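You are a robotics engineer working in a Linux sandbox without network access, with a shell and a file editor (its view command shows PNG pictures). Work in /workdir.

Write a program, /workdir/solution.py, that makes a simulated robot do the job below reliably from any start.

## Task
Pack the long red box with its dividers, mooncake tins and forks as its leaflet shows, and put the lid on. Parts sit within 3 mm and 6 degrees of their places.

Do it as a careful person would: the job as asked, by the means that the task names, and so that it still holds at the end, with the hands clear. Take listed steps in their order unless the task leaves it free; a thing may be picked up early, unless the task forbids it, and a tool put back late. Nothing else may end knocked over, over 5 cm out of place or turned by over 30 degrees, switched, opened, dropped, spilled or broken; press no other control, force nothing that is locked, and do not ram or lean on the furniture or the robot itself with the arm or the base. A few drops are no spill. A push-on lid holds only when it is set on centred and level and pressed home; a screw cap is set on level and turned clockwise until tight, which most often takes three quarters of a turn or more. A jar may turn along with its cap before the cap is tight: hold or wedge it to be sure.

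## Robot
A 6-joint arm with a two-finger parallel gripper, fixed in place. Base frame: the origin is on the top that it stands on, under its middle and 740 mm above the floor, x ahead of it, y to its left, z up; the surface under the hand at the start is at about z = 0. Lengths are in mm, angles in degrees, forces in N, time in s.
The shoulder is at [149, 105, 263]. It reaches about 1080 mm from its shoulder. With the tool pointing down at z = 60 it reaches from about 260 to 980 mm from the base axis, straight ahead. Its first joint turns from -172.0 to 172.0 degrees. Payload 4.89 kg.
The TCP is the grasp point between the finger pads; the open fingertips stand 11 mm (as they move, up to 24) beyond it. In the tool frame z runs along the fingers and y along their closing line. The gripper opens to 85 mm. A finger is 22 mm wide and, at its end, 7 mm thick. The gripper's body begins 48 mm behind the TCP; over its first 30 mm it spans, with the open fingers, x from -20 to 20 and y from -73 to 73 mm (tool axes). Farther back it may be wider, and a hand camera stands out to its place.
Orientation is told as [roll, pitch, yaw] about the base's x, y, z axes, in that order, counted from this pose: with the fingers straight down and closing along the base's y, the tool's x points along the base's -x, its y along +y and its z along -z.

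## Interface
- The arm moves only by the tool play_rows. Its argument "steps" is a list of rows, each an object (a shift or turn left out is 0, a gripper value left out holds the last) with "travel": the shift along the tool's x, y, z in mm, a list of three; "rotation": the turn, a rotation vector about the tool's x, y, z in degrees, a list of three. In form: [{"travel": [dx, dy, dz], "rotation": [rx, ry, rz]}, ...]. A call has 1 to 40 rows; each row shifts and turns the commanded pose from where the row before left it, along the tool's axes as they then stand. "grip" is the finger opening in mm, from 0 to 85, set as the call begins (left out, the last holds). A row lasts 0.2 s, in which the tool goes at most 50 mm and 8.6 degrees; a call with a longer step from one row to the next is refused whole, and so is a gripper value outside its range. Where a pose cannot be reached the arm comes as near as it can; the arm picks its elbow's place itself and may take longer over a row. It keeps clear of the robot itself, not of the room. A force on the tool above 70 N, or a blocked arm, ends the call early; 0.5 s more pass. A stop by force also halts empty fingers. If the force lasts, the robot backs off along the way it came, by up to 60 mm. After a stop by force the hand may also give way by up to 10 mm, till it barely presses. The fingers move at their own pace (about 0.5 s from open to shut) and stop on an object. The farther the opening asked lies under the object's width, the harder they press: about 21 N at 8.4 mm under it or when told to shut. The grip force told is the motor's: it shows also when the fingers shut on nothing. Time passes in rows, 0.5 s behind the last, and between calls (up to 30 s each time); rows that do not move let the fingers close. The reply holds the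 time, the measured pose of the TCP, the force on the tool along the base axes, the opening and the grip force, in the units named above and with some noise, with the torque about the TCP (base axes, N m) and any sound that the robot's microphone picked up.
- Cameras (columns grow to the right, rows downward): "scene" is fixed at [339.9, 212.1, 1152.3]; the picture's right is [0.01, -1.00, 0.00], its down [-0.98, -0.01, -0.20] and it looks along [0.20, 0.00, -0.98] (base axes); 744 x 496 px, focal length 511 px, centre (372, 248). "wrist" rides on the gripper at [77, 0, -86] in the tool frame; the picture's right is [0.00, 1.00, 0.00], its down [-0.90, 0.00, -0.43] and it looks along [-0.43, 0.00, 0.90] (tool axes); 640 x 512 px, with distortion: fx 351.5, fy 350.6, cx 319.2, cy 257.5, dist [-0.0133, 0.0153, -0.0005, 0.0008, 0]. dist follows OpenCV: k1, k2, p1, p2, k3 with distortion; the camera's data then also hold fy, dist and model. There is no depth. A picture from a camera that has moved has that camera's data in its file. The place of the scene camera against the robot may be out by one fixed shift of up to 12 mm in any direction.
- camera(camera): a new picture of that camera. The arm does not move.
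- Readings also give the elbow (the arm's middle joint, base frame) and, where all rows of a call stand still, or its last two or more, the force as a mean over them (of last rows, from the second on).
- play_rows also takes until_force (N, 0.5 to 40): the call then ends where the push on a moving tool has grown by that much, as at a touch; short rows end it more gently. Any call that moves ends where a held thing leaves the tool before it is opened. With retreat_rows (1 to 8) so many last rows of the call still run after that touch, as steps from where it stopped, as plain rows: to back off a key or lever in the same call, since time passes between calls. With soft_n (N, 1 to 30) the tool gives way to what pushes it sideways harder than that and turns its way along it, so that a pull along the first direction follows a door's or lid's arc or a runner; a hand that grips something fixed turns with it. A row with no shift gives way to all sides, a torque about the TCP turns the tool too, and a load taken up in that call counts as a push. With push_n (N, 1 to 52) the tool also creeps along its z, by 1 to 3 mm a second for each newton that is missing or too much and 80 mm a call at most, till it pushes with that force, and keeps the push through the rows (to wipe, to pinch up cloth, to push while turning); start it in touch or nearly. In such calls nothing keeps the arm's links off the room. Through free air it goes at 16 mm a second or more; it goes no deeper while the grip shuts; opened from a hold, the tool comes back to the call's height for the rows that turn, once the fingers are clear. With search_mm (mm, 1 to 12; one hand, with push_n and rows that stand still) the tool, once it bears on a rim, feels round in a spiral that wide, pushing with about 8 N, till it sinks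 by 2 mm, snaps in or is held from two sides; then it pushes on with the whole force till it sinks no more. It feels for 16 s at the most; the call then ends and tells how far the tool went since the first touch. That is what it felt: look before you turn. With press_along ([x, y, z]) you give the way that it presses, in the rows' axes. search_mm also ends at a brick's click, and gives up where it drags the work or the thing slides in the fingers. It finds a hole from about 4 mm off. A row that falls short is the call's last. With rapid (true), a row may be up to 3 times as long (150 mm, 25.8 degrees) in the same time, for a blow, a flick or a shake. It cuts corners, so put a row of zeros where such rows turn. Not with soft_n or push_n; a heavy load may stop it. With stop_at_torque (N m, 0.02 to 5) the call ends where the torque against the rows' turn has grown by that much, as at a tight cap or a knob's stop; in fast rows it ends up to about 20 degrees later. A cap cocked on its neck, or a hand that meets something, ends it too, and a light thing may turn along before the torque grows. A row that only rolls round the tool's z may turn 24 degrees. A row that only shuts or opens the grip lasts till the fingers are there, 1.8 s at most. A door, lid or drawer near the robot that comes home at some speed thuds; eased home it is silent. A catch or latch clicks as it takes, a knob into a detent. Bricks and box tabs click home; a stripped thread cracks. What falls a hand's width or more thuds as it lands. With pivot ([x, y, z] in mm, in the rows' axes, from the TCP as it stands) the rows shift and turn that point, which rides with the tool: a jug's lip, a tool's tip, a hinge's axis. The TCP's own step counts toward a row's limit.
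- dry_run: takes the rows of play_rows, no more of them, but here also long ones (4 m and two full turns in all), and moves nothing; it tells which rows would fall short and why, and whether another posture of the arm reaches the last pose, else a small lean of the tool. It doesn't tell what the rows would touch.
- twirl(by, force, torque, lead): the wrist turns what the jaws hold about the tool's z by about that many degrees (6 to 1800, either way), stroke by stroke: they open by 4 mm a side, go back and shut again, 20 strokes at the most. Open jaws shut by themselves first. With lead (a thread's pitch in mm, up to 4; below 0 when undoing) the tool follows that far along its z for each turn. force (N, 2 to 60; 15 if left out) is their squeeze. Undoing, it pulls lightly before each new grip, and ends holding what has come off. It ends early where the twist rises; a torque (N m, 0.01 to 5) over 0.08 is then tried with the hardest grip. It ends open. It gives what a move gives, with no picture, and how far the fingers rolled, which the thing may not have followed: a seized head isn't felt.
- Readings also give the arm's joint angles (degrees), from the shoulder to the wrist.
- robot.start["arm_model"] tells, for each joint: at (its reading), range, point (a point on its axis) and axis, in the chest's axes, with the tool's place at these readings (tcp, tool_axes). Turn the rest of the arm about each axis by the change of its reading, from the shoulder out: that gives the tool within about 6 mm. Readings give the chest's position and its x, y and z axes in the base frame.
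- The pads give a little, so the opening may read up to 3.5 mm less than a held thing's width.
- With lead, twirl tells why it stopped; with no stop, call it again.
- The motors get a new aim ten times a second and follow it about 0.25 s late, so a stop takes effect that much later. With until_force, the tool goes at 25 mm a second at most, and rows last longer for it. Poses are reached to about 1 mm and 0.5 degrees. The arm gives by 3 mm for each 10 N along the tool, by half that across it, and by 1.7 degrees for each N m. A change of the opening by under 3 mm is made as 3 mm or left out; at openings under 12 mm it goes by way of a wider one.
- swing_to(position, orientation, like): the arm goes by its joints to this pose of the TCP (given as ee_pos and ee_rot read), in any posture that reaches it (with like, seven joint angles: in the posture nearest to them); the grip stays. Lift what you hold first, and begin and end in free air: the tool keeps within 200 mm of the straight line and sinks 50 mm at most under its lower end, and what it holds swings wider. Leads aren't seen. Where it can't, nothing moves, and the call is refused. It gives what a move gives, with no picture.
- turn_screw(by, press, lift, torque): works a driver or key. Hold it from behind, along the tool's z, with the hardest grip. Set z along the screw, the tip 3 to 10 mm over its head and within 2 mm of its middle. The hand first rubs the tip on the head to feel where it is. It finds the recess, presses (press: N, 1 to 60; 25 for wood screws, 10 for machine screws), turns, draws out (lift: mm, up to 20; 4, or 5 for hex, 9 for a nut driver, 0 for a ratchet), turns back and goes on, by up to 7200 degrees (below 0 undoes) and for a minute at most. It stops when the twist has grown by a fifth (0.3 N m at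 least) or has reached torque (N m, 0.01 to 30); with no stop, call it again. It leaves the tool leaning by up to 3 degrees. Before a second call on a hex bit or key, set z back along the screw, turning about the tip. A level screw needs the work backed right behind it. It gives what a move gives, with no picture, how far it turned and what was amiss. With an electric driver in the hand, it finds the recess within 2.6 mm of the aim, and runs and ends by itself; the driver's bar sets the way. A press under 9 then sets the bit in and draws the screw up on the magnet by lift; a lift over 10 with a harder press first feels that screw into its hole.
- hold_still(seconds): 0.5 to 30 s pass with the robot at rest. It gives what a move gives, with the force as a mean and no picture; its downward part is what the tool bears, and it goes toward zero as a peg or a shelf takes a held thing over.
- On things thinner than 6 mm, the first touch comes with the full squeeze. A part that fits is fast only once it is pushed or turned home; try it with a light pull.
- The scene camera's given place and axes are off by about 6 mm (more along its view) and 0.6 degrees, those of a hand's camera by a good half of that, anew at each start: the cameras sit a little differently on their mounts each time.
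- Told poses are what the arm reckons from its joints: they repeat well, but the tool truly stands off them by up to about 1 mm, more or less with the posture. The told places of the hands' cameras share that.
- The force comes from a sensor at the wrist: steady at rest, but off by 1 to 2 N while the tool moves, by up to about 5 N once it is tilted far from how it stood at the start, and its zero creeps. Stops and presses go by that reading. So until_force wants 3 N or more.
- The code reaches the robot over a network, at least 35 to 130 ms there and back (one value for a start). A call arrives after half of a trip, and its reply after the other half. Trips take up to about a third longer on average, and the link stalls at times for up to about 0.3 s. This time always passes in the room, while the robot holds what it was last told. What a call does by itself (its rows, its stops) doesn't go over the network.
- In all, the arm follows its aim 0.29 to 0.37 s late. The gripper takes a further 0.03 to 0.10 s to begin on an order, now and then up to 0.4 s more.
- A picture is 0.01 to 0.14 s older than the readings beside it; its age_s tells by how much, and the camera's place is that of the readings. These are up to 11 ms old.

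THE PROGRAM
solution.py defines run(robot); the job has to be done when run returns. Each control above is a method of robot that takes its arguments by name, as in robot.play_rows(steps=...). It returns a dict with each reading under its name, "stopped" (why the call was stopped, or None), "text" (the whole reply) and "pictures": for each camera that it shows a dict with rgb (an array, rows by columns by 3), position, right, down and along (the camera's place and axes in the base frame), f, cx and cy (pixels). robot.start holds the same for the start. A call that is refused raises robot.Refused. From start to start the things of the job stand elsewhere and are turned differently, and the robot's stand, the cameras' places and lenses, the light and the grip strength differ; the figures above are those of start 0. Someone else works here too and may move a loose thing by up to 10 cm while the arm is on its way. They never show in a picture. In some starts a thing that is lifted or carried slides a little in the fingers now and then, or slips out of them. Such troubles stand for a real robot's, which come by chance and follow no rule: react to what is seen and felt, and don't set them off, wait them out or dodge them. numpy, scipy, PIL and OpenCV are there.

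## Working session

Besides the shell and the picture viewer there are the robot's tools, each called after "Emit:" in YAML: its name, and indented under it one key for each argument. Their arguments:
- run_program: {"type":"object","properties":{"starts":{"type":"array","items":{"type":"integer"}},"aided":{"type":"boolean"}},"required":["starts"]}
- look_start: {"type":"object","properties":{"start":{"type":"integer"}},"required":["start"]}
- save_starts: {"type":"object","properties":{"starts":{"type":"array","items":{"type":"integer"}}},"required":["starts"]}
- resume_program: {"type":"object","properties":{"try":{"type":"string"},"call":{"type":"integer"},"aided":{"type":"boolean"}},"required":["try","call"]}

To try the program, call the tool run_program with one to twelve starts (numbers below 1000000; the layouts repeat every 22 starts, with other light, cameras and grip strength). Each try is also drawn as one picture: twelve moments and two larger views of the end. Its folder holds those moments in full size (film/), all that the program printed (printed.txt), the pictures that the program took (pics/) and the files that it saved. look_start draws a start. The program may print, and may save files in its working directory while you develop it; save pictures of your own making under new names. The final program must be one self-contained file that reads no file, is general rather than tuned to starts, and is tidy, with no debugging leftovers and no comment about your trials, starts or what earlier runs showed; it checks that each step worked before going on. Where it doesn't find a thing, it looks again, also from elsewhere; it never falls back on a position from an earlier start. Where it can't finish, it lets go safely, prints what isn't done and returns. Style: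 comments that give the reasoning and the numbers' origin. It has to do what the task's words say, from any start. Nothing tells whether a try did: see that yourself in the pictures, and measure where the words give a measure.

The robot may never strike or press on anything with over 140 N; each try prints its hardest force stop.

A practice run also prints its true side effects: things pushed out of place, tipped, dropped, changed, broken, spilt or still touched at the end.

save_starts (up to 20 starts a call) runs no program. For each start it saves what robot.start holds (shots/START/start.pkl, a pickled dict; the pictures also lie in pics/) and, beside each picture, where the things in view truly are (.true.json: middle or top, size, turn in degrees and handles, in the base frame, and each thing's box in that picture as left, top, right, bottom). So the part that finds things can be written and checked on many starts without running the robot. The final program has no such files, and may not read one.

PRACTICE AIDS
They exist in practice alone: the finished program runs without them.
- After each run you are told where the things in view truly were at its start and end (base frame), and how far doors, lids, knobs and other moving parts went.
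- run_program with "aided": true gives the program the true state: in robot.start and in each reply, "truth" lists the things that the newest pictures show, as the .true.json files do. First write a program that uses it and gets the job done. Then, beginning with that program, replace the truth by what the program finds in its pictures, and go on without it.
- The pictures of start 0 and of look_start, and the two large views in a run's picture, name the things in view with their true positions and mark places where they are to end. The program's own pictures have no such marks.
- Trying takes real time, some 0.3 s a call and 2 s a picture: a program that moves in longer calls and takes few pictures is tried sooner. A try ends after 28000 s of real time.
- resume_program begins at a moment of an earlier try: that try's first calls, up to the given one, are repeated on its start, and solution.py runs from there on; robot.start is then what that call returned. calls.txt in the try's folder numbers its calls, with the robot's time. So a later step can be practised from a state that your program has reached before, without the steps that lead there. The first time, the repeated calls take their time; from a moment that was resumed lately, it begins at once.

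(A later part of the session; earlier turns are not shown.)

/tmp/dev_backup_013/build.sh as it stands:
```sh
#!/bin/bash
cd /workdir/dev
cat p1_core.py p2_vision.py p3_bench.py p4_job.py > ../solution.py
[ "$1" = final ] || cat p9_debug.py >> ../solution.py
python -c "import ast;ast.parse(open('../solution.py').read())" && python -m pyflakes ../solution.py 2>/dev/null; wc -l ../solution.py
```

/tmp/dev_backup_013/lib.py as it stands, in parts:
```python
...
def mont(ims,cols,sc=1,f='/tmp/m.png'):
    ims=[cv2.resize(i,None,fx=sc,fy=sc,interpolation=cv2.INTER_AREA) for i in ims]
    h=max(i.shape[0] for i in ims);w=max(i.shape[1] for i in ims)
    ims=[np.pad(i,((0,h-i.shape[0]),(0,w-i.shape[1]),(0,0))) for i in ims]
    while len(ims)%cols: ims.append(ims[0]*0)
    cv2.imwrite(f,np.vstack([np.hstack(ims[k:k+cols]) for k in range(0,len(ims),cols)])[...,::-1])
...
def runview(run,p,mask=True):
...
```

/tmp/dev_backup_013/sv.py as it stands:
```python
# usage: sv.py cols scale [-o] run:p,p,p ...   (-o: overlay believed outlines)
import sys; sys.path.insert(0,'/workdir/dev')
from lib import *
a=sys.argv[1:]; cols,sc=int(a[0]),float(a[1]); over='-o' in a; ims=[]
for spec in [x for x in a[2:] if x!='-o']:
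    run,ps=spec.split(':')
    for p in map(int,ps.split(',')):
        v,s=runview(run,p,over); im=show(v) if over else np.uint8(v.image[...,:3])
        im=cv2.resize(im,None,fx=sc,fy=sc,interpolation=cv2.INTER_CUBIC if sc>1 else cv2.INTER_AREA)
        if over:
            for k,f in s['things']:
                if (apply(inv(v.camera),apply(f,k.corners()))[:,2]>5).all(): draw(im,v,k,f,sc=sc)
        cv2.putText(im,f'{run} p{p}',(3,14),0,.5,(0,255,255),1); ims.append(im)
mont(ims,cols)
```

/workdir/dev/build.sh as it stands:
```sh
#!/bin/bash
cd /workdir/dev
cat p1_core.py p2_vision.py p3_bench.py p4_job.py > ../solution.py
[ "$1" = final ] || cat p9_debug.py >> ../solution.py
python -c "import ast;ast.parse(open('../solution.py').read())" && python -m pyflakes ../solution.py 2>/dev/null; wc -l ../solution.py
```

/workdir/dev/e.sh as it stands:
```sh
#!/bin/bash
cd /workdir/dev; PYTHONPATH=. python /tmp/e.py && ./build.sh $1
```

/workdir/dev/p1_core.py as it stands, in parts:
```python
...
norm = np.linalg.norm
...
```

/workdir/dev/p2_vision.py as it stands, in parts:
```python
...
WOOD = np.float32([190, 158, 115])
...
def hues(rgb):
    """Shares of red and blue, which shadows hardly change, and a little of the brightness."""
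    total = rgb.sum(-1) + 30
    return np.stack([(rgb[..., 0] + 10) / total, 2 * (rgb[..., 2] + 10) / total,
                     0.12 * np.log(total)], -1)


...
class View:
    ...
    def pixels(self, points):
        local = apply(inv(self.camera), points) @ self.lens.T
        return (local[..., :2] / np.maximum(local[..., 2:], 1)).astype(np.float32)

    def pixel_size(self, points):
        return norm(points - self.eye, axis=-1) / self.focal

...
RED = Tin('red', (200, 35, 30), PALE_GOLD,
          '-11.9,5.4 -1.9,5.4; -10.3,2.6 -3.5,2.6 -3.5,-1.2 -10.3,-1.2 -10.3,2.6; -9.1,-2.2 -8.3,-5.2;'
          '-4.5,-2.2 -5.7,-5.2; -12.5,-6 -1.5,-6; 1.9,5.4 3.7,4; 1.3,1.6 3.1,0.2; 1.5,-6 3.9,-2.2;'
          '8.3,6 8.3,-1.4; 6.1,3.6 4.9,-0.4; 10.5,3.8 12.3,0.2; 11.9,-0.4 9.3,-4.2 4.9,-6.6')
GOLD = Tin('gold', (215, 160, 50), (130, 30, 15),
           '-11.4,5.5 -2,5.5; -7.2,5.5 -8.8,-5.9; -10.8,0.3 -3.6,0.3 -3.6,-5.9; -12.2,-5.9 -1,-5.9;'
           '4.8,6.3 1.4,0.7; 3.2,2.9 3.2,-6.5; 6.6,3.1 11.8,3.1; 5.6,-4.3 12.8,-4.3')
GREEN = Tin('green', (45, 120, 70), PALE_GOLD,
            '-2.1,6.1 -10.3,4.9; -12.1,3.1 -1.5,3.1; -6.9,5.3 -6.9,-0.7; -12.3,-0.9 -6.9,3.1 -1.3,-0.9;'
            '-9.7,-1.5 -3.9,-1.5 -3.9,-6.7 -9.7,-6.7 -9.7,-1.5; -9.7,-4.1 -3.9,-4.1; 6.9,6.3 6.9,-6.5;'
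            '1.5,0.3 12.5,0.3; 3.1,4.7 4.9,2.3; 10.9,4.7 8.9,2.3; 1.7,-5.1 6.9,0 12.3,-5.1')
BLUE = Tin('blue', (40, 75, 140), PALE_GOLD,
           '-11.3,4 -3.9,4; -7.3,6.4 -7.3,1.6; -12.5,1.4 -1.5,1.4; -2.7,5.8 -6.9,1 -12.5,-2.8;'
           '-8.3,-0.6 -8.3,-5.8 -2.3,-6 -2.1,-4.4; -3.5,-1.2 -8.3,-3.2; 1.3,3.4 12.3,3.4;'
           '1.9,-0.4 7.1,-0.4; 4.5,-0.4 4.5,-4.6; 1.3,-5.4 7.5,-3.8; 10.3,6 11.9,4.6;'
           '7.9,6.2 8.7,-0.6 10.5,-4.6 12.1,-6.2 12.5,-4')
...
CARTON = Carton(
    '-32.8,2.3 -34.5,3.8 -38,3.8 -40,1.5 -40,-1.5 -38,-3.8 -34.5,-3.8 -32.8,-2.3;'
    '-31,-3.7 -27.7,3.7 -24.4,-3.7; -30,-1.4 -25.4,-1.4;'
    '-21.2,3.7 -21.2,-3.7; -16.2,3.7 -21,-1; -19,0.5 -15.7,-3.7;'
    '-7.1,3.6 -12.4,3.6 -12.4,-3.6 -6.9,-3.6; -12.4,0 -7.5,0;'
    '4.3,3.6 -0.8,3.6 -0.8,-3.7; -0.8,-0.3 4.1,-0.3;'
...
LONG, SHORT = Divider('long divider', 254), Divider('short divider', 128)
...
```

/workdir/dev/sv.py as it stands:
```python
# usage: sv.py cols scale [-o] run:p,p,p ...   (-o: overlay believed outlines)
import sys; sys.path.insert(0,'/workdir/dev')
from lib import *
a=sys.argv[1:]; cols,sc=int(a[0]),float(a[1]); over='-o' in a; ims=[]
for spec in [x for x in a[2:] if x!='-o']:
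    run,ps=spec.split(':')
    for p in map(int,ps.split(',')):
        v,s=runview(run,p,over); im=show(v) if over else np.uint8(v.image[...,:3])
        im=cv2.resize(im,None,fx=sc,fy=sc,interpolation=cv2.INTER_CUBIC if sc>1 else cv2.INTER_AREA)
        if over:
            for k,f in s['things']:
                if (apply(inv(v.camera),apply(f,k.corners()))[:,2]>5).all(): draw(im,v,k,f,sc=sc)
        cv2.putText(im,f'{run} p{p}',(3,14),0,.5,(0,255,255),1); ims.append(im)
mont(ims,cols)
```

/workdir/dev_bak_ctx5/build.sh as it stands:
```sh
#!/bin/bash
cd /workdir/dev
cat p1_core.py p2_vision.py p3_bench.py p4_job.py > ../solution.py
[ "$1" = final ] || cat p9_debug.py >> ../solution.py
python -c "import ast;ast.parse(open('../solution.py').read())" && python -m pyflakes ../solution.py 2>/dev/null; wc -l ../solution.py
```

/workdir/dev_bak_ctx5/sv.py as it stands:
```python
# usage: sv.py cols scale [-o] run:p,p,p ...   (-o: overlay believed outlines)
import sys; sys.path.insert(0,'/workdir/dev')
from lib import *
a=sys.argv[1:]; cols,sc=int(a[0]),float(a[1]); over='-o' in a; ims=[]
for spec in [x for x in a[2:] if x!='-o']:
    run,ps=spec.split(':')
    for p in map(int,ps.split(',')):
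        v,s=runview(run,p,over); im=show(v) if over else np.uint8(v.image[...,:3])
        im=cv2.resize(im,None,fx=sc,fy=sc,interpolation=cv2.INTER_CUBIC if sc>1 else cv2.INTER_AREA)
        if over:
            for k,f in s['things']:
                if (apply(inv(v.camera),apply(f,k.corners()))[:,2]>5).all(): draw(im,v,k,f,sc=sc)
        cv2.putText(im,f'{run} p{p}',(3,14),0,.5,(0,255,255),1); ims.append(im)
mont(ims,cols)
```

Emit:
run_program:
  starts: [35,37,1,3,8,12]
  aided: true

```text
start 35: the program ran to its end; ended at 476 s after 231 calls; force stops 0; side effects: none; picture: runs/024_start35/film.png
truly, at the start (base frame, mm): long red box middle [476.0, -220.0, 17.0], turned -175.0 degrees; long gold divider middle [250.0, -327.0, 18.0], turned -84.0 degrees; short gold divider middle [207.0, -256.0, 18.0], turned -84.0 degrees; short gold divider middle [223.0, -406.0, 18.0], turned -84.0 degrees; short gold divider middle [188.0, -409.0, 18.0], turned -84.0 degrees; fork carton middle [167.0, -261.0, 28.0], turned -174.0 degrees; red mooncake tin middle [596.0, -79.0, 21.0], turned 71.0 degrees; red mooncake tin middle [680.0, -227.0, 21.0], turned -12.0 degrees; gold mooncake tin middle [826.0, -340.0, 21.0], turned 64.0 degrees; gold mooncake tin middle [1014.0, -374.0, 21.0], turned -55.0 degrees; green mooncake tin middle [679.0, -495.0, 21.0], turned -16.0 degrees; green mooncake tin middle [838.0, -244.0, 21.0], turned -82.0 degrees; blue mooncake tin middle [713.0, -396.0, 21.0], turned -76.0 degrees; blue mooncake tin middle [966.0, -477.0, 21.0], turned 116.0 degrees; long red lid middle [478.0, -451.0, 32.0], turned 179.0 degrees; gift set leaflet middle [438.0, -646.0, 133.0], turned 180.0 degrees
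truly, at the end (base frame, mm): long red box middle [476.0, -220.0, 17.0], turned -175.0 degrees; long gold divider middle [373.0, -262.0, 36.0], turned -12.0 degrees; short gold divider middle [286.0, -188.0, 21.0], turned -46.0 degrees; short gold divider middle [393.0, -230.0, 27.0], turned 0.0 degrees; short gold divider middle [260.0, -313.0, 15.0], turned -21.0 degrees; fork carton middle [179.0, -254.0, 32.0], turned -174.0 degrees; red mooncake tin middle [596.0, -79.0, 21.0], turned 71.0 degrees; red mooncake tin middle [680.0, -227.0, 21.0], turned -12.0 degrees; gold mooncake tin middle [826.0, -340.0, 21.0], turned 64.0 degrees; gold mooncake tin middle [1014.0, -374.0, 21.0], turned -55.0 degrees; green mooncake tin middle [679.0, -495.0, 21.0], turned -16.0 degrees; green mooncake tin middle [838.0, -244.0, 21.0], turned -82.0 degrees; blue mooncake tin middle [713.0, -396.0, 21.0], turned -76.0 degrees; blue mooncake tin middle [966.0, -477.0, 21.0], turned 116.0 degrees; long red lid middle [480.0, -386.0, 32.0], turned -179.0 degrees; gift set leaflet middle [438.0, -646.0, 133.0], turned 180.0 degrees
mode div
long divider p40 [ 364. -312.   68.] -> [349.0, -325.0, 36.0] tilt 125 z [0.0, 72.0]
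short divider p47 [ 291. -259.   68.] -> [297.0, -252.0, 25.0] tilt 111 z [0.0, 49.0]
short divider p54 [ 385. -307.   67.] -> [389.0, -282.0, 32.0] tilt 99 z [6.0, 58.0]
short divider p61 [ 254. -325.   68.] -> [260.0, -313.0, 15.0] tilt 90 z [13.0, 16.0]
fork carton p68 [ 180. -252.   25.] -> [179.0, -254.0, 32.0] tilt 0 z [13.0, 51.0]
lid p75 [ 480. -387.   77.] -> [480.0, -386.0, 32.0] tilt 0 z [0.0, 64.0]

start 37: the program ran to its end; ended at 471 s after 227 calls; force stops 0; side effects: none; picture: runs/024_start37/film.png
truly, at the start (base frame, mm): long red box middle [478.0, -229.0, 17.0], turned -3.0 degrees; long gold divider middle [240.0, -328.0, 18.0], turned -98.0 degrees; short gold divider middle [216.0, -249.0, 18.0], turned -98.0 degrees; short gold divider middle [194.0, -397.0, 18.0], turned -98.0 degrees; short gold divider middle [160.0, -392.0, 18.0], turned -98.0 degrees; fork carton middle [176.0, -243.0, 28.0], turned 172.0 degrees; red mooncake tin middle [967.0, -408.0, 21.0], turned -56.0 degrees; red mooncake tin middle [632.0, -74.0, 21.0], turned -112.0 degrees; gold mooncake tin middle [725.0, -162.0, 21.0], turned 146.0 degrees; gold mooncake tin middle [1010.0, -311.0, 21.0], turned 145.0 degrees; green mooncake tin middle [679.0, -434.0, 21.0], turned 89.0 degrees; green mooncake tin middle [852.0, -171.0, 21.0], turned 8.0 degrees; blue mooncake tin middle [856.0, -250.0, 21.0], turned -85.0 degrees; blue mooncake tin middle [779.0, -564.0, 21.0], turned 132.0 degrees; long red lid middle [473.0, -411.0, 32.0], turned -177.0 degrees
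truly, at the end (base frame, mm): long red box middle [479.0, -218.0, 17.0], turned -7.0 degrees; long gold divider middle [464.0, -215.0, 19.0], turned -7.0 degrees; short gold divider middle [286.0, -240.0, 2.0], turned -97.0 degrees; short gold divider middle [347.0, -290.0, 3.0], turned -11.0 degrees; short gold divider middle [400.0, -329.0, 2.0], turned 4.0 degrees; fork carton middle [371.0, -237.0, 42.0], turned -89.0 degrees; red mooncake tin middle [967.0, -408.0, 21.0], turned -56.0 degrees; red mooncake tin middle [632.0, -74.0, 21.0], turned -112.0 degrees; gold mooncake tin middle [725.0, -162.0, 21.0], turned 146.0 degrees; gold mooncake tin middle [1010.0, -311.0, 21.0], turned 145.0 degrees; green mooncake tin middle [679.0, -434.0, 21.0], turned 89.0 degrees; green mooncake tin middle [852.0, -171.0, 21.0], turned 8.0 degrees; blue mooncake tin middle [856.0, -250.0, 21.0], turned -85.0 degrees; blue mooncake tin middle [779.0, -564.0, 21.0], turned 132.0 degrees; long red lid middle [467.0, -321.0, 66.0], turned -99.0 degrees; gift set leaflet middle [487.0, -646.0, 133.0], turned 178.0 degrees
mode div
short divider p39 [ 304. -241.   68.] -> [301.0, -242.0, 13.0] tilt 0 z [0.0, 26.0]
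short divider p46 [ 349. -300.   68.] -> [351.0, -287.0, 48.0] tilt 27 z [8.0, 89.0]
short divider p53 [ 388. -318.   83.] -> [400.0, -329.0, 2.0] tilt 90 z [0.0, 3.0]
fork carton p60 [ 341. -229.   81.] -> [371.0, -237.0, 42.0] tilt 17 z [6.0, 78.0]
lid p67 [ 468. -313.   90.] -> [467.0, -321.0, 66.0] tilt 12 z [0.0, 132.0]

start 1: the program crashed; ended at 752 s after 392 calls; force stops 0; side effects: moon green is still touched; picture: runs/024_start1/film.png
truly, at the start (base frame, mm): long red box middle [483.0, 330.0, 17.0], turned -45.0 degrees; long gold divider middle [441.0, -54.0, 18.0], turned -43.0 degrees; short gold divider middle [362.0, -28.0, 18.0], turned -43.0 degrees; short gold divider middle [472.0, -131.0, 18.0], turned -43.0 degrees; short gold divider middle [448.0, -156.0, 18.0], turned -43.0 degrees; fork carton middle [403.0, 126.0, 19.0], turned -146.0 degrees; red mooncake tin middle [789.0, 286.0, 21.0], turned 142.0 degrees; red mooncake tin middle [726.0, 358.0, 21.0], turned -27.0 degrees; gold mooncake tin middle [922.0, 472.0, 21.0], turned 49.0 degrees; gold mooncake tin middle [809.0, 189.0, 21.0], turned 115.0 degrees; green mooncake tin middle [977.0, 132.0, 21.0], turned 136.0 degrees; green mooncake tin middle [1035.0, 284.0, 21.0], turned -74.0 degrees; blue mooncake tin middle [635.0, 448.0, 21.0], turned 77.0 degrees; blue mooncake tin middle [787.0, 451.0, 21.0], turned 30.0 degrees; long red lid middle [669.0, 43.0, 32.0], turned -134.0 degrees; gift set leaflet middle [792.0, -135.0, 133.0], turned -132.0 degrees
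truly, at the end (base frame, mm): long red box middle [483.0, 330.0, 17.0], turned -45.0 degrees; long gold divider middle [471.0, 342.0, 19.0], turned -45.0 degrees; short gold divider middle [426.0, 387.0, 19.0], turned 45.0 degrees; short gold divider middle [471.0, 341.0, 19.0], turned 45.0 degrees; short gold divider middle [517.0, 295.0, 19.0], turned 40.0 degrees; fork carton middle [403.0, 126.0, 19.0], turned -146.0 degrees; red mooncake tin middle [380.0, 387.0, 27.0], turned -45.0 degrees; red mooncake tin middle [661.0, 402.0, 26.0], turned 93.0 degrees; gold mooncake tin middle [425.0, 341.0, 27.0], turned -45.0 degrees; gold mooncake tin middle [510.0, 448.0, 26.0], turned -45.0 degrees; green mooncake tin middle [563.0, 329.0, 55.0], turned -79.0 degrees; green mooncake tin middle [614.0, 297.0, 116.0], turned -52.0 degrees; blue mooncake tin middle [426.0, 433.0, 27.0], turned -46.0 degrees; blue mooncake tin middle [504.0, 248.0, 31.0], turned -45.0 degrees; long red lid middle [669.0, 43.0, 32.0], turned -134.0 degrees; divider holder middle [412.0, -84.0, 7.0], turned -133.0 degrees
mode tin
gold tin p59 [595. 316.  69.] -> [617.0, 339.0, 26.0] tilt 90 z [-10.0, 61.0]
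red tin p70 [624. 312.  68.] -> [661.0, 400.0, 26.0] tilt 90 z [-10.0, 62.0]
blue tin p85 [529. 253.  68.] -> [504.0, 248.0, 31.0] tilt 90 z [-3.0, 66.0]
green tin p92 [566. 333.  67.] -> [563.0, 329.0, 55.0] tilt 4 z [31.0, 78.0]
Traceback (most recent call last):
  File "solution.py", line 1960, in run
    try: collect(Spy(robot))
         ~~~~~~~^^^^^^^^^^^^
  File "solution.py", line 1939, in collect
    arm.play(rest, rest=2, grip=float(GRIPS[kind].loose + 8))
    ~~~~~~~~^^^^^^^^^^^^^^^^^^^^^^^^^^^^^^^^^^^^^^^^^^^^^^^^^
  File "solution.py", line 315, in play
    self.read(self.robot.play_rows(steps=rows[first:first + 40], **options))
              ~~~~~~~~~~~~~~~~~~~~^^^^^^^^^^^^^^^^^^^^^^^^^^^^^^^^^^^^^^^^^
  File "solution.py", line 1853, in call
    r = getattr(self.robot, name)(**k)
Refused: row 1 steps farther than a row can; nothing moved

start 3: the program ran to its end; ended at 428 s after 231 calls; force stops 0; side effects: none; picture: runs/024_start3/film.png
truly, at the start (base frame, mm): long red box middle [570.0, 191.0, 17.0], turned -135.0 degrees; long gold divider middle [445.0, -33.0, 18.0], turned -43.0 degrees; short gold divider middle [366.0, -8.0, 18.0], turned -43.0 degrees; short gold divider middle [476.0, -110.0, 18.0], turned -43.0 degrees; short gold divider middle [452.0, -136.0, 18.0], turned -43.0 degrees; fork carton middle [377.0, 182.0, 19.0], turned 135.0 degrees; red mooncake tin middle [552.0, 352.0, 21.0], turned -29.0 degrees; red mooncake tin middle [672.0, 514.0, 21.0], turned 159.0 degrees; gold mooncake tin middle [680.0, 392.0, 21.0], turned -8.0 degrees; gold mooncake tin middle [866.0, 461.0, 21.0], turned -45.0 degrees; green mooncake tin middle [919.0, 563.0, 21.0], turned -102.0 degrees; green mooncake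 tin middle [899.0, 371.0, 21.0], turned 66.0 degrees; blue mooncake tin middle [791.0, 331.0, 21.0], turned 69.0 degrees; blue mooncake tin middle [1000.0, 307.0, 21.0], turned -56.0 degrees; long red lid middle [689.0, 67.0, 32.0], turned -135.0 degrees; divider holder middle [416.0, -64.0, 7.0], turned -133.0 degrees
truly, at the end (base frame, mm): long red box middle [570.0, 191.0, 17.0], turned -135.0 degrees; long gold divider middle [582.0, 202.0, 19.0], turned 45.0 degrees; short gold divider middle [383.0, 12.0, 26.0], turned -19.0 degrees; short gold divider middle [523.0, -3.0, 2.0], turned -50.0 degrees; short gold divider middle [472.0, -6.0, 23.0], turned 35.0 degrees; fork carton middle [395.0, 160.0, 12.0], turned -170.0 degrees; red mooncake tin middle [552.0, 352.0, 21.0], turned -29.0 degrees; red mooncake tin middle [672.0, 514.0, 21.0], turned 159.0 degrees; gold mooncake tin middle [680.0, 392.0, 21.0], turned -8.0 degrees; gold mooncake tin middle [866.0, 461.0, 21.0], turned -45.0 degrees; green mooncake tin middle [919.0, 563.0, 21.0], turned -102.0 degrees; green mooncake tin middle [899.0, 371.0, 21.0], turned 66.0 degrees; blue mooncake tin middle [791.0, 331.0, 21.0], turned 69.0 degrees; blue mooncake tin middle [1000.0, 307.0, 21.0], turned -56.0 degrees; long red lid middle [667.0, 89.0, 49.0], turned -135.0 degrees; gift set leaflet middle [862.0, -46.0, 133.0], turned -140.0 degrees
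mode div
short divider p40 [381.  11.  67.] -> [382.0, 12.0, 26.0] tilt 0 z [13.0, 39.0]
short divider p47 [522.  -8.  67.] -> [522.0, -5.0, 13.0] tilt 0 z [0.0, 26.0]
short divider p54 [465. -12.  67.] -> [472.0, -6.0, 23.0] tilt 7 z [2.0, 44.0]
fork carton p61 [422. 149.  68.] -> [395.0, 160.0, 12.0] tilt 90 z [0.0, 24.0]
lid p68 [662.  95.  75.] -> [667.0, 89.0, 49.0] tilt 14 z [0.0, 97.0]

start 8: the program ran to its end; ended at 953 s after 465 calls; force stops 0; side effects: none; picture: runs/024_start8/film.png
truly, at the start (base frame, mm): long red box middle [504.0, -178.0, 17.0], turned 16.0 degrees; long gold divider middle [261.0, -245.0, 18.0], turned -77.0 degrees; short gold divider middle [210.0, -180.0, 18.0], turned -77.0 degrees; short gold divider middle [244.0, -326.0, 18.0], turned -77.0 degrees; short gold divider middle [210.0, -334.0, 18.0], turned -77.0 degrees; fork carton middle [171.0, -189.0, 28.0], turned -167.0 degrees; red mooncake tin middle [968.0, -141.0, 21.0], turned -28.0 degrees; red mooncake tin middle [691.0, -410.0, 21.0], turned -29.0 degrees; gold mooncake tin middle [768.0, -203.0, 21.0], turned 139.0 degrees; gold mooncake tin middle [858.0, -253.0, 21.0], turned -123.0 degrees; green mooncake tin middle [838.0, -471.0, 21.0], turned -41.0 degrees; green mooncake tin middle [1000.0, -322.0, 21.0], turned -14.0 degrees; blue mooncake tin middle [992.0, -449.0, 21.0], turned -79.0 degrees; blue mooncake tin middle [759.0, -313.0, 21.0], turned -4.0 degrees; long red lid middle [484.0, -440.0, 32.0], turned -180.0 degrees; gift set leaflet middle [432.0, -649.0, 133.0], turned -174.0 degrees
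truly, at the end (base frame, mm): long red box middle [503.0, -174.0, 17.0], turned 16.0 degrees; long gold divider middle [488.0, -178.0, 19.0], turned 16.0 degrees; short gold divider middle [426.0, -196.0, 19.0], turned -74.0 degrees; short gold divider middle [488.0, -179.0, 19.0], turned -74.0 degrees; short gold divider middle [550.0, -160.0, 19.0], turned -74.0 degrees; fork carton middle [379.0, -181.0, 58.0], turned -78.0 degrees; red mooncake tin middle [573.0, -319.0, 21.0], turned 6.0 degrees; red mooncake tin middle [622.0, -243.0, 21.0], turned -6.0 degrees; gold mooncake tin middle [702.0, -269.0, 21.0], turned 143.0 degrees; gold mooncake tin middle [576.0, -208.0, 54.0], turned -30.0 degrees; green mooncake tin middle [447.0, -156.0, 27.0], turned 16.0 degrees; green mooncake tin middle [641.0, -252.0, 63.0], turned 6.0 degrees; blue mooncake tin middle [1002.0, -463.0, 21.0], turned -78.0 degrees; blue mooncake tin middle [461.0, -216.0, 37.0], turned 14.0 degrees; long red lid middle [485.0, -433.0, 32.0], turned -173.0 degrees; gift set leaflet middle [432.0, -649.0, 133.0], turned -174.0 degrees
mode tin
Trying again: the short divider caught on something
gold tin: the fingers did not shut on the gold tin
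gold tin p62 [ 577. -214.   68.] -> [576.0, -208.0, 54.0] tilt 4 z [31.0, 78.0]
red tin p69 [ 627. -277.   97.] -> [621.0, -243.0, 21.0] tilt 0 z [0.0, 42.0]
red tin p76 [ 572. -304.   68.] -> [572.0, -323.0, 21.0] tilt 0 z [0.0, 42.0]
blue tin p83 [ 460. -212.   68.] -> [461.0, -216.0, 37.0] tilt 38 z [4.0, 71.0]
Trying again: there is no clear way for the arm
Trying again: there is no clear way for the arm
Trying again: there is no clear way for the arm
Trying again: there is no clear way for the arm
Trying again: there is no clear way for the arm
Trying again: there is no clear way for the arm
Trying again: there is no clear way for the arm
Trying again: there is no clear way for the arm
blue tin: the blue tin could not be put in its place
green tin p96 [ 636. -249.   97.] -> [641.0, -252.0, 63.0] tilt 0 z [42.0, 84.0]
fork carton p103 [ 378. -163.   92.] -> [379.0, -181.0, 58.0] tilt 11 z [28.0, 89.0]
lid p110 [ 483. -435.   99.] -> [485.0, -433.0, 32.0] tilt 0 z [0.0, 64.0]

start 12: the program ran to its end; ended at 863 s after 438 calls; force stops 0; side effects: none; picture: runs/024_start12/film.png
truly, at the start (base frame, mm): long red box middle [413.0, 120.0, 17.0], turned -125.0 degrees; long gold divider middle [319.0, -102.0, 18.0], turned -56.0 degrees; short gold divider middle [248.0, -60.0, 18.0], turned -56.0 degrees; short gold divider middle [333.0, -184.0, 18.0], turned -56.0 degrees; short gold divider middle [304.0, -203.0, 18.0], turned -56.0 degrees; fork carton middle [215.0, -82.0, 28.0], turned -146.0 degrees; red mooncake tin middle [914.0, 217.0, 21.0], turned 103.0 degrees; red mooncake tin middle [744.0, 390.0, 21.0], turned 5.0 degrees; gold mooncake tin middle [661.0, 229.0, 21.0], turned 99.0 degrees; gold mooncake tin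 middle [1010.0, 100.0, 21.0], turned 36.0 degrees; green mooncake tin middle [603.0, 318.0, 21.0], turned -9.0 degrees; green mooncake tin middle [919.0, 40.0, 21.0], turned 16.0 degrees; blue mooncake tin middle [843.0, 145.0, 21.0], turned 104.0 degrees; blue mooncake tin middle [727.0, 151.0, 21.0], turned 153.0 degrees; long red lid middle [578.0, -41.0, 32.0], turned -132.0 degrees; divider holder middle [284.0, -126.0, 7.0], turned -146.0 degrees
truly, at the end (base frame, mm): long red box middle [411.0, 123.0, 17.0], turned -124.0 degrees; long gold divider middle [420.0, 136.0, 19.0], turned 56.0 degrees; short gold divider middle [456.0, 189.0, 19.0], turned -23.0 degrees; short gold divider middle [420.0, 136.0, 19.0], turned -34.0 degrees; short gold divider middle [383.0, 83.0, 19.0], turned -34.0 degrees; fork carton middle [274.0, -31.0, 32.0], turned -133.0 degrees; red mooncake tin middle [663.0, 238.0, 21.0], turned -172.0 degrees; red mooncake tin middle [486.0, 54.0, 26.0], turned 55.0 degrees; gold mooncake tin middle [428.0, 92.0, 27.0], turned -124.0 degrees; gold mooncake tin middle [622.0, 187.0, 26.0], turned 56.0 degrees; green mooncake tin middle [549.0, 292.0, 26.0], turned 141.0 degrees; green mooncake tin middle [473.0, 157.0, 31.0], turned 158.0 degrees; blue mooncake tin middle [425.0, 71.0, 69.0], turned -155.0 degrees; blue mooncake tin middle [502.0, 199.0, 27.0], turned -124.0 degrees; long red lid middle [522.0, 1.0, 56.0], turned -128.0 degrees; gift set leaflet middle [704.0, -218.0, 133.0], turned -134.0 degrees
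mode tin
gold tin p50 [529. 171.  68.] -> [568.0, 126.0, 26.0] tilt 90 z [-7.0, 59.0]
red tin p57 [508. 132.  69.] -> [487.0, 49.0, 26.0] tilt 90 z [-3.0, 55.0]
red tin p64 [650. 235.  67.] -> [663.0, 238.0, 21.0] tilt 0 z [0.0, 42.0]
blue tin p75 [421.  87.  68.] -> [425.0, 71.0, 69.0] tilt 0 z [48.0, 90.0]
green tin p82 [542. 208.  67.] -> [549.0, 292.0, 26.0] tilt 90 z [-7.0, 58.0]
green tin p89 [442. 121. 114.] -> [473.0, 157.0, 31.0] tilt 90 z [-3.0, 66.0]
fork carton p96 [271. -29.  67.] -> [274.0, -31.0, 32.0] tilt 0 z [13.0, 51.0]
lid p103 [513.  -2. 113.] -> [522.0, 1.0, 56.0] tilt 21 z [0.0, 112.0]
```

```bash
cd /workdir/dev; python sv.py 5 0.5 024_start35:40,41,42,43,44,61,62,63,64,65 024_start37:53,54,55,56,57 024_start3:54,55,56,57,58,61,62,63,64,65
```

```text
(no output)
```

View /tmp/m.png

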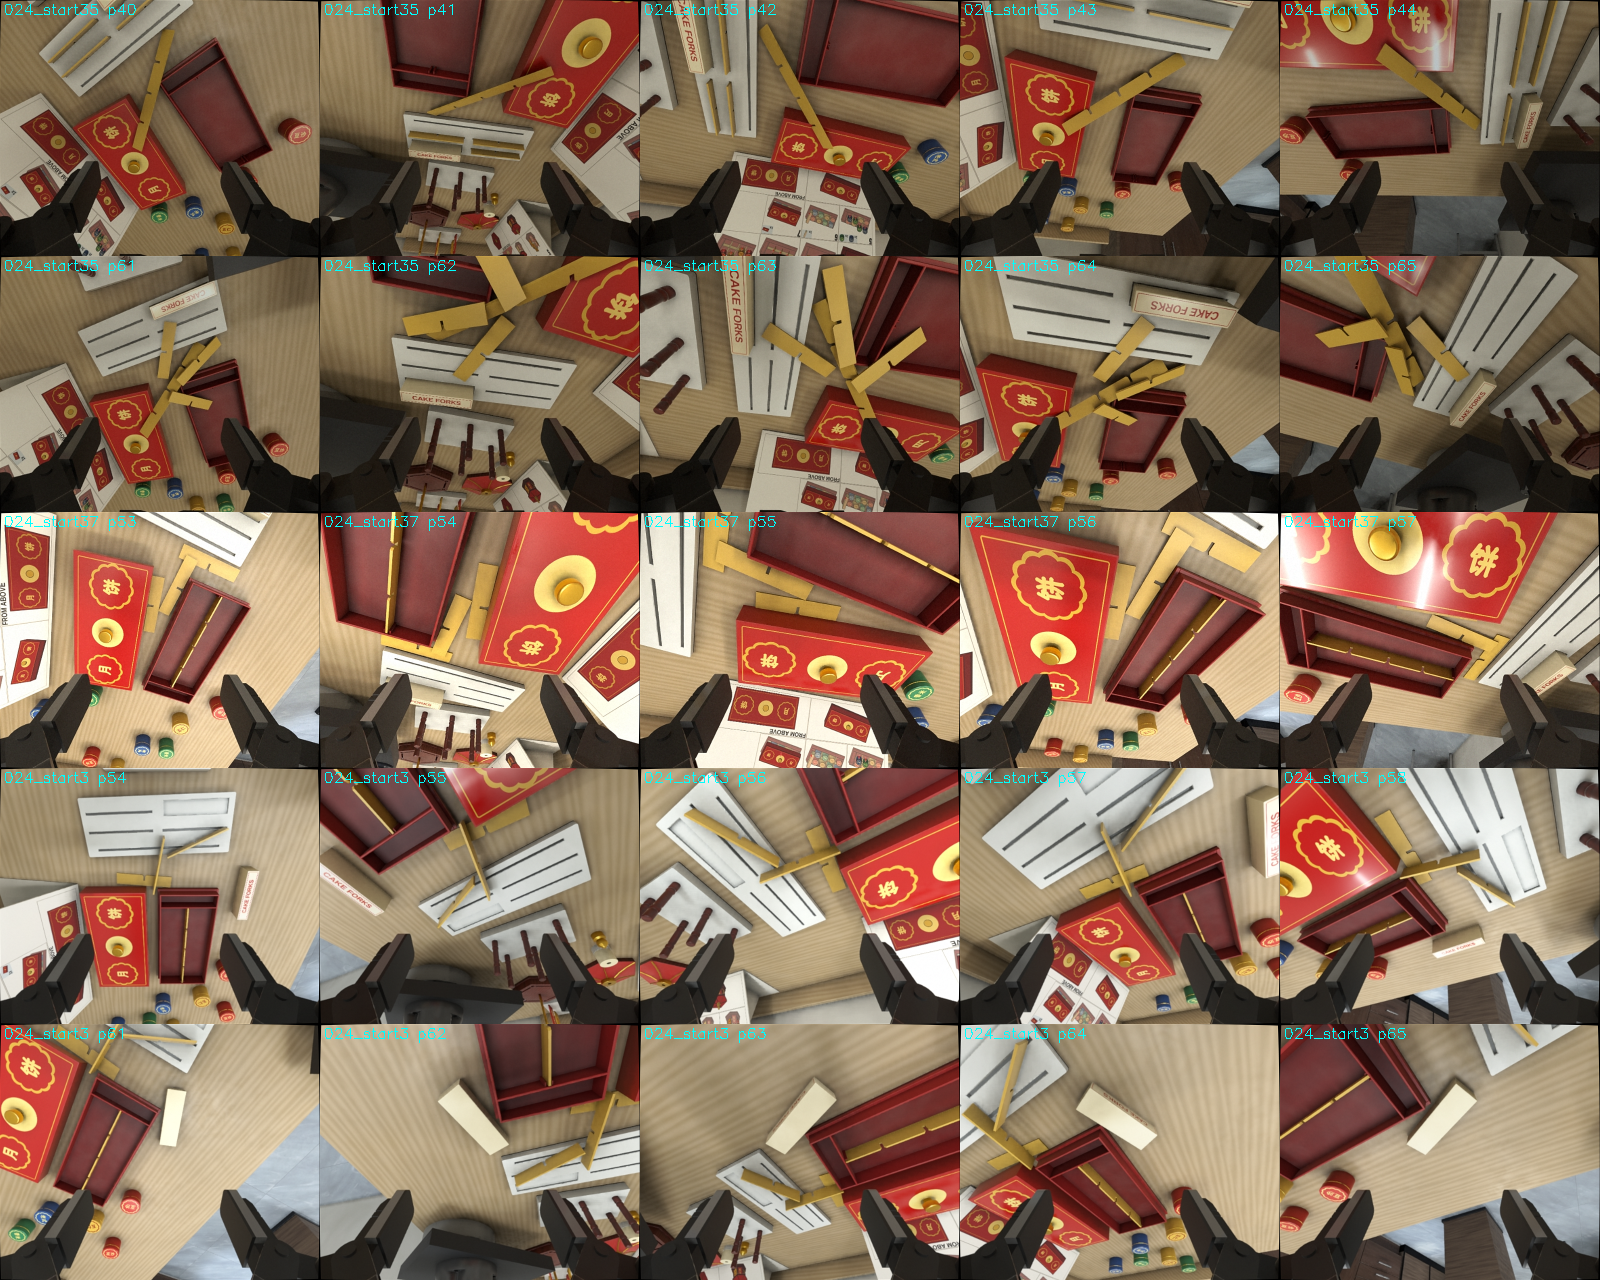

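```bash
cd /workdir/dev; python - <<'E'
from lib import *
ims=[]
for run,p0,c in (('024_start1',59,(617,339,26)),('024_start1',85,(504,248,31)),('024_start8',83,(461,216*-1,37)),('024_start12',57,(487,49,26)),('024_start12',89,(473,157,31))):
    for p in range(p0,p0+5):
        v,s=runview(run,p,False); q=v.pixels(np.array(c,float)); r=int(75/v.pixel_size(np.array(c,float)))
        ims.append(cv2.resize(cv2.getRectSubPix(np.uint8(v.image[...,:3]),(2*r,2*r),tuple(map(float,q))),(240,240),interpolation=cv2.INTER_CUBIC))
mont(ims,5)
E
```

```text
(no output)
```

View /tmp/m.png

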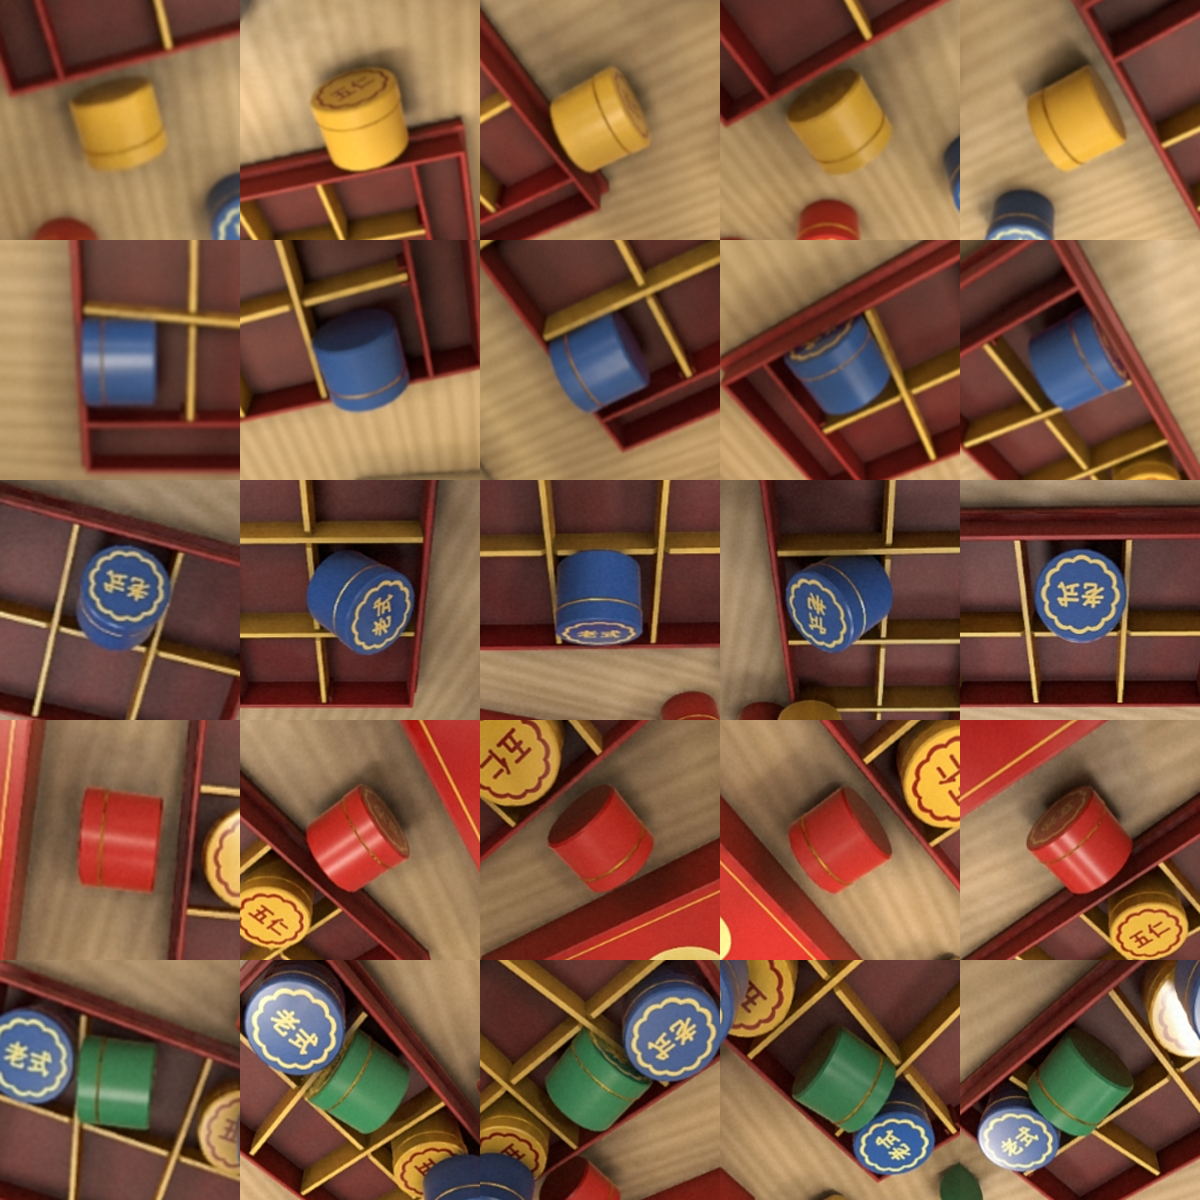

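```bash
cd /workdir/dev; cat > /tmp/a.py <<'E'
from lib import *
def like(rgb,col):
    h=hues(rgb)-hues(np.float32(col)); w=hues(WOOD)-hues(np.float32(col))
    return (1-norm(h[...,:2],axis=-1)/norm(w[:2])).clip(0,1)
ims=[]
for run,p,k in (('024_start35',42,LONG),('024_start37',55,SHORT),('024_start3',56,SHORT),('024_start1',62,GOLD),('024_start12',59,RED),('024_start1',88,BLUE),('024_start12',92,GREEN),('024_start3',63,CARTON)):
    v,s=runview(run,p,False); rgb=v.image[...,:3]
    ims+= [np.uint8(rgb),np.uint8(np.dstack([like(rgb,k.colour)*255]*3))]
mont(ims,4,.6)
E
PYTHONPATH=. python /tmp/a.py
```

```text
Traceback (most recent call last):
  File "/tmp/a.py", line 1, in <module>
    from lib import *
  File "/workdir/dev/lib.py", line 2, in <module>
    exec(open('/workdir/dev/p1_core.py').read()+open('/workdir/dev/p2_vision.py').read())
    ~~~~^^^^^^^^^^^^^^^^^^^^^^^^^^^^^^^^^^^^^^^^^^^^^^^^^^^^^^^^^^^^^^^^^^^^^^^^^^^^^^^^^
  File "<string>", line 16, in <module>
ModuleNotFoundError: No module named 'cv2'
```

View /tmp/m.png

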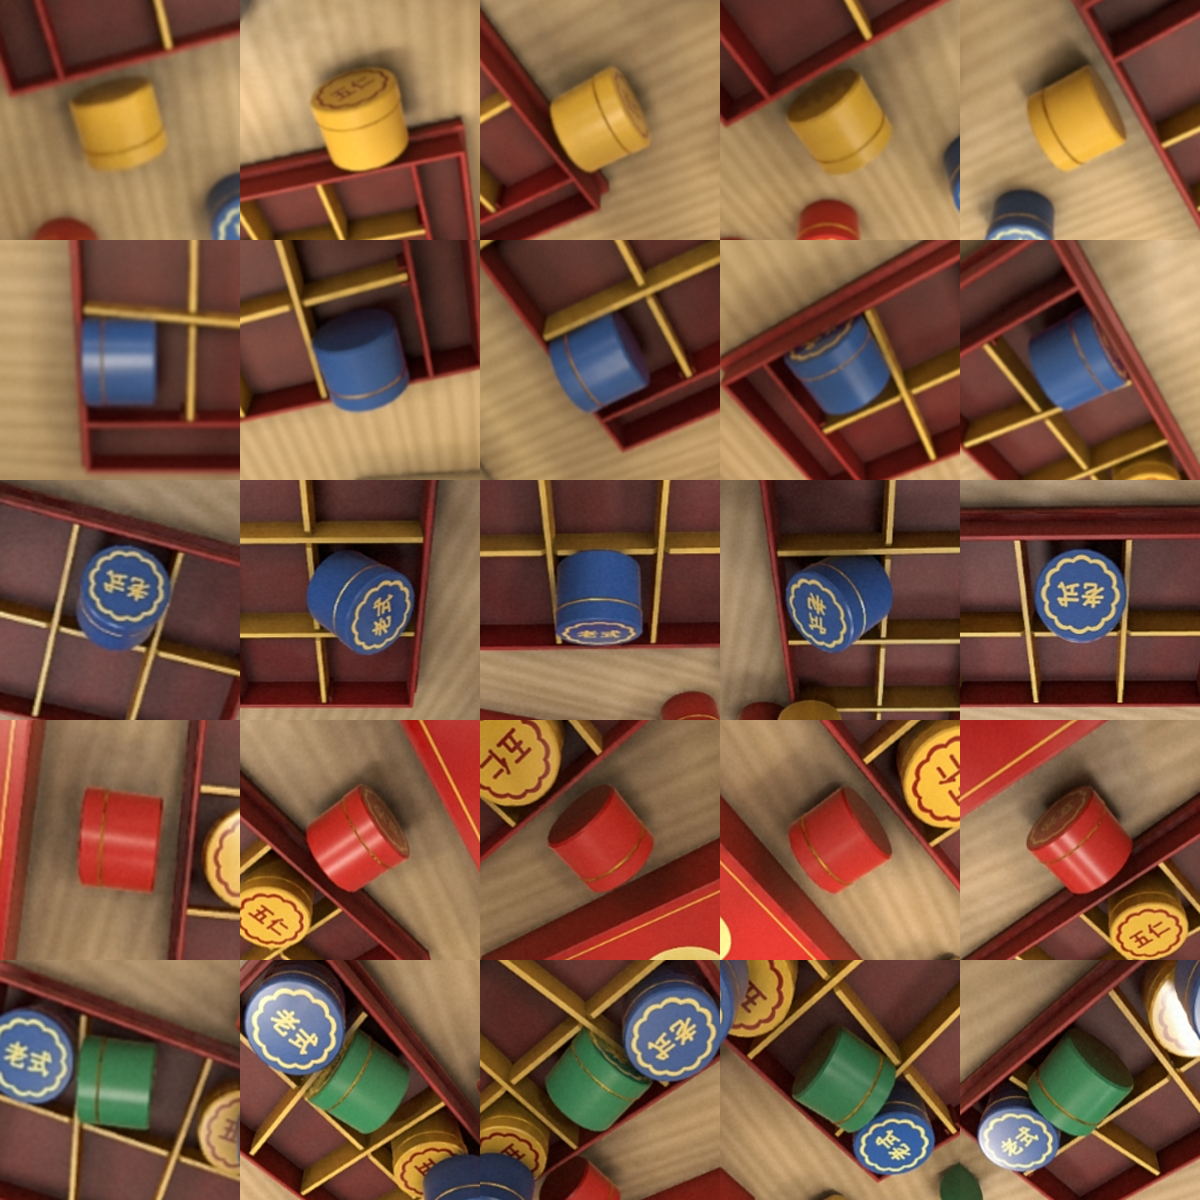

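```bash
cd /workdir/dev; rm -f /tmp/m.png; printf '#!/bin/bash\ncd /workdir/dev; python - < /tmp/e.py && ./build.sh $1\n' > e.sh; python - < /tmp/a.py
```

```text
(no output)
```

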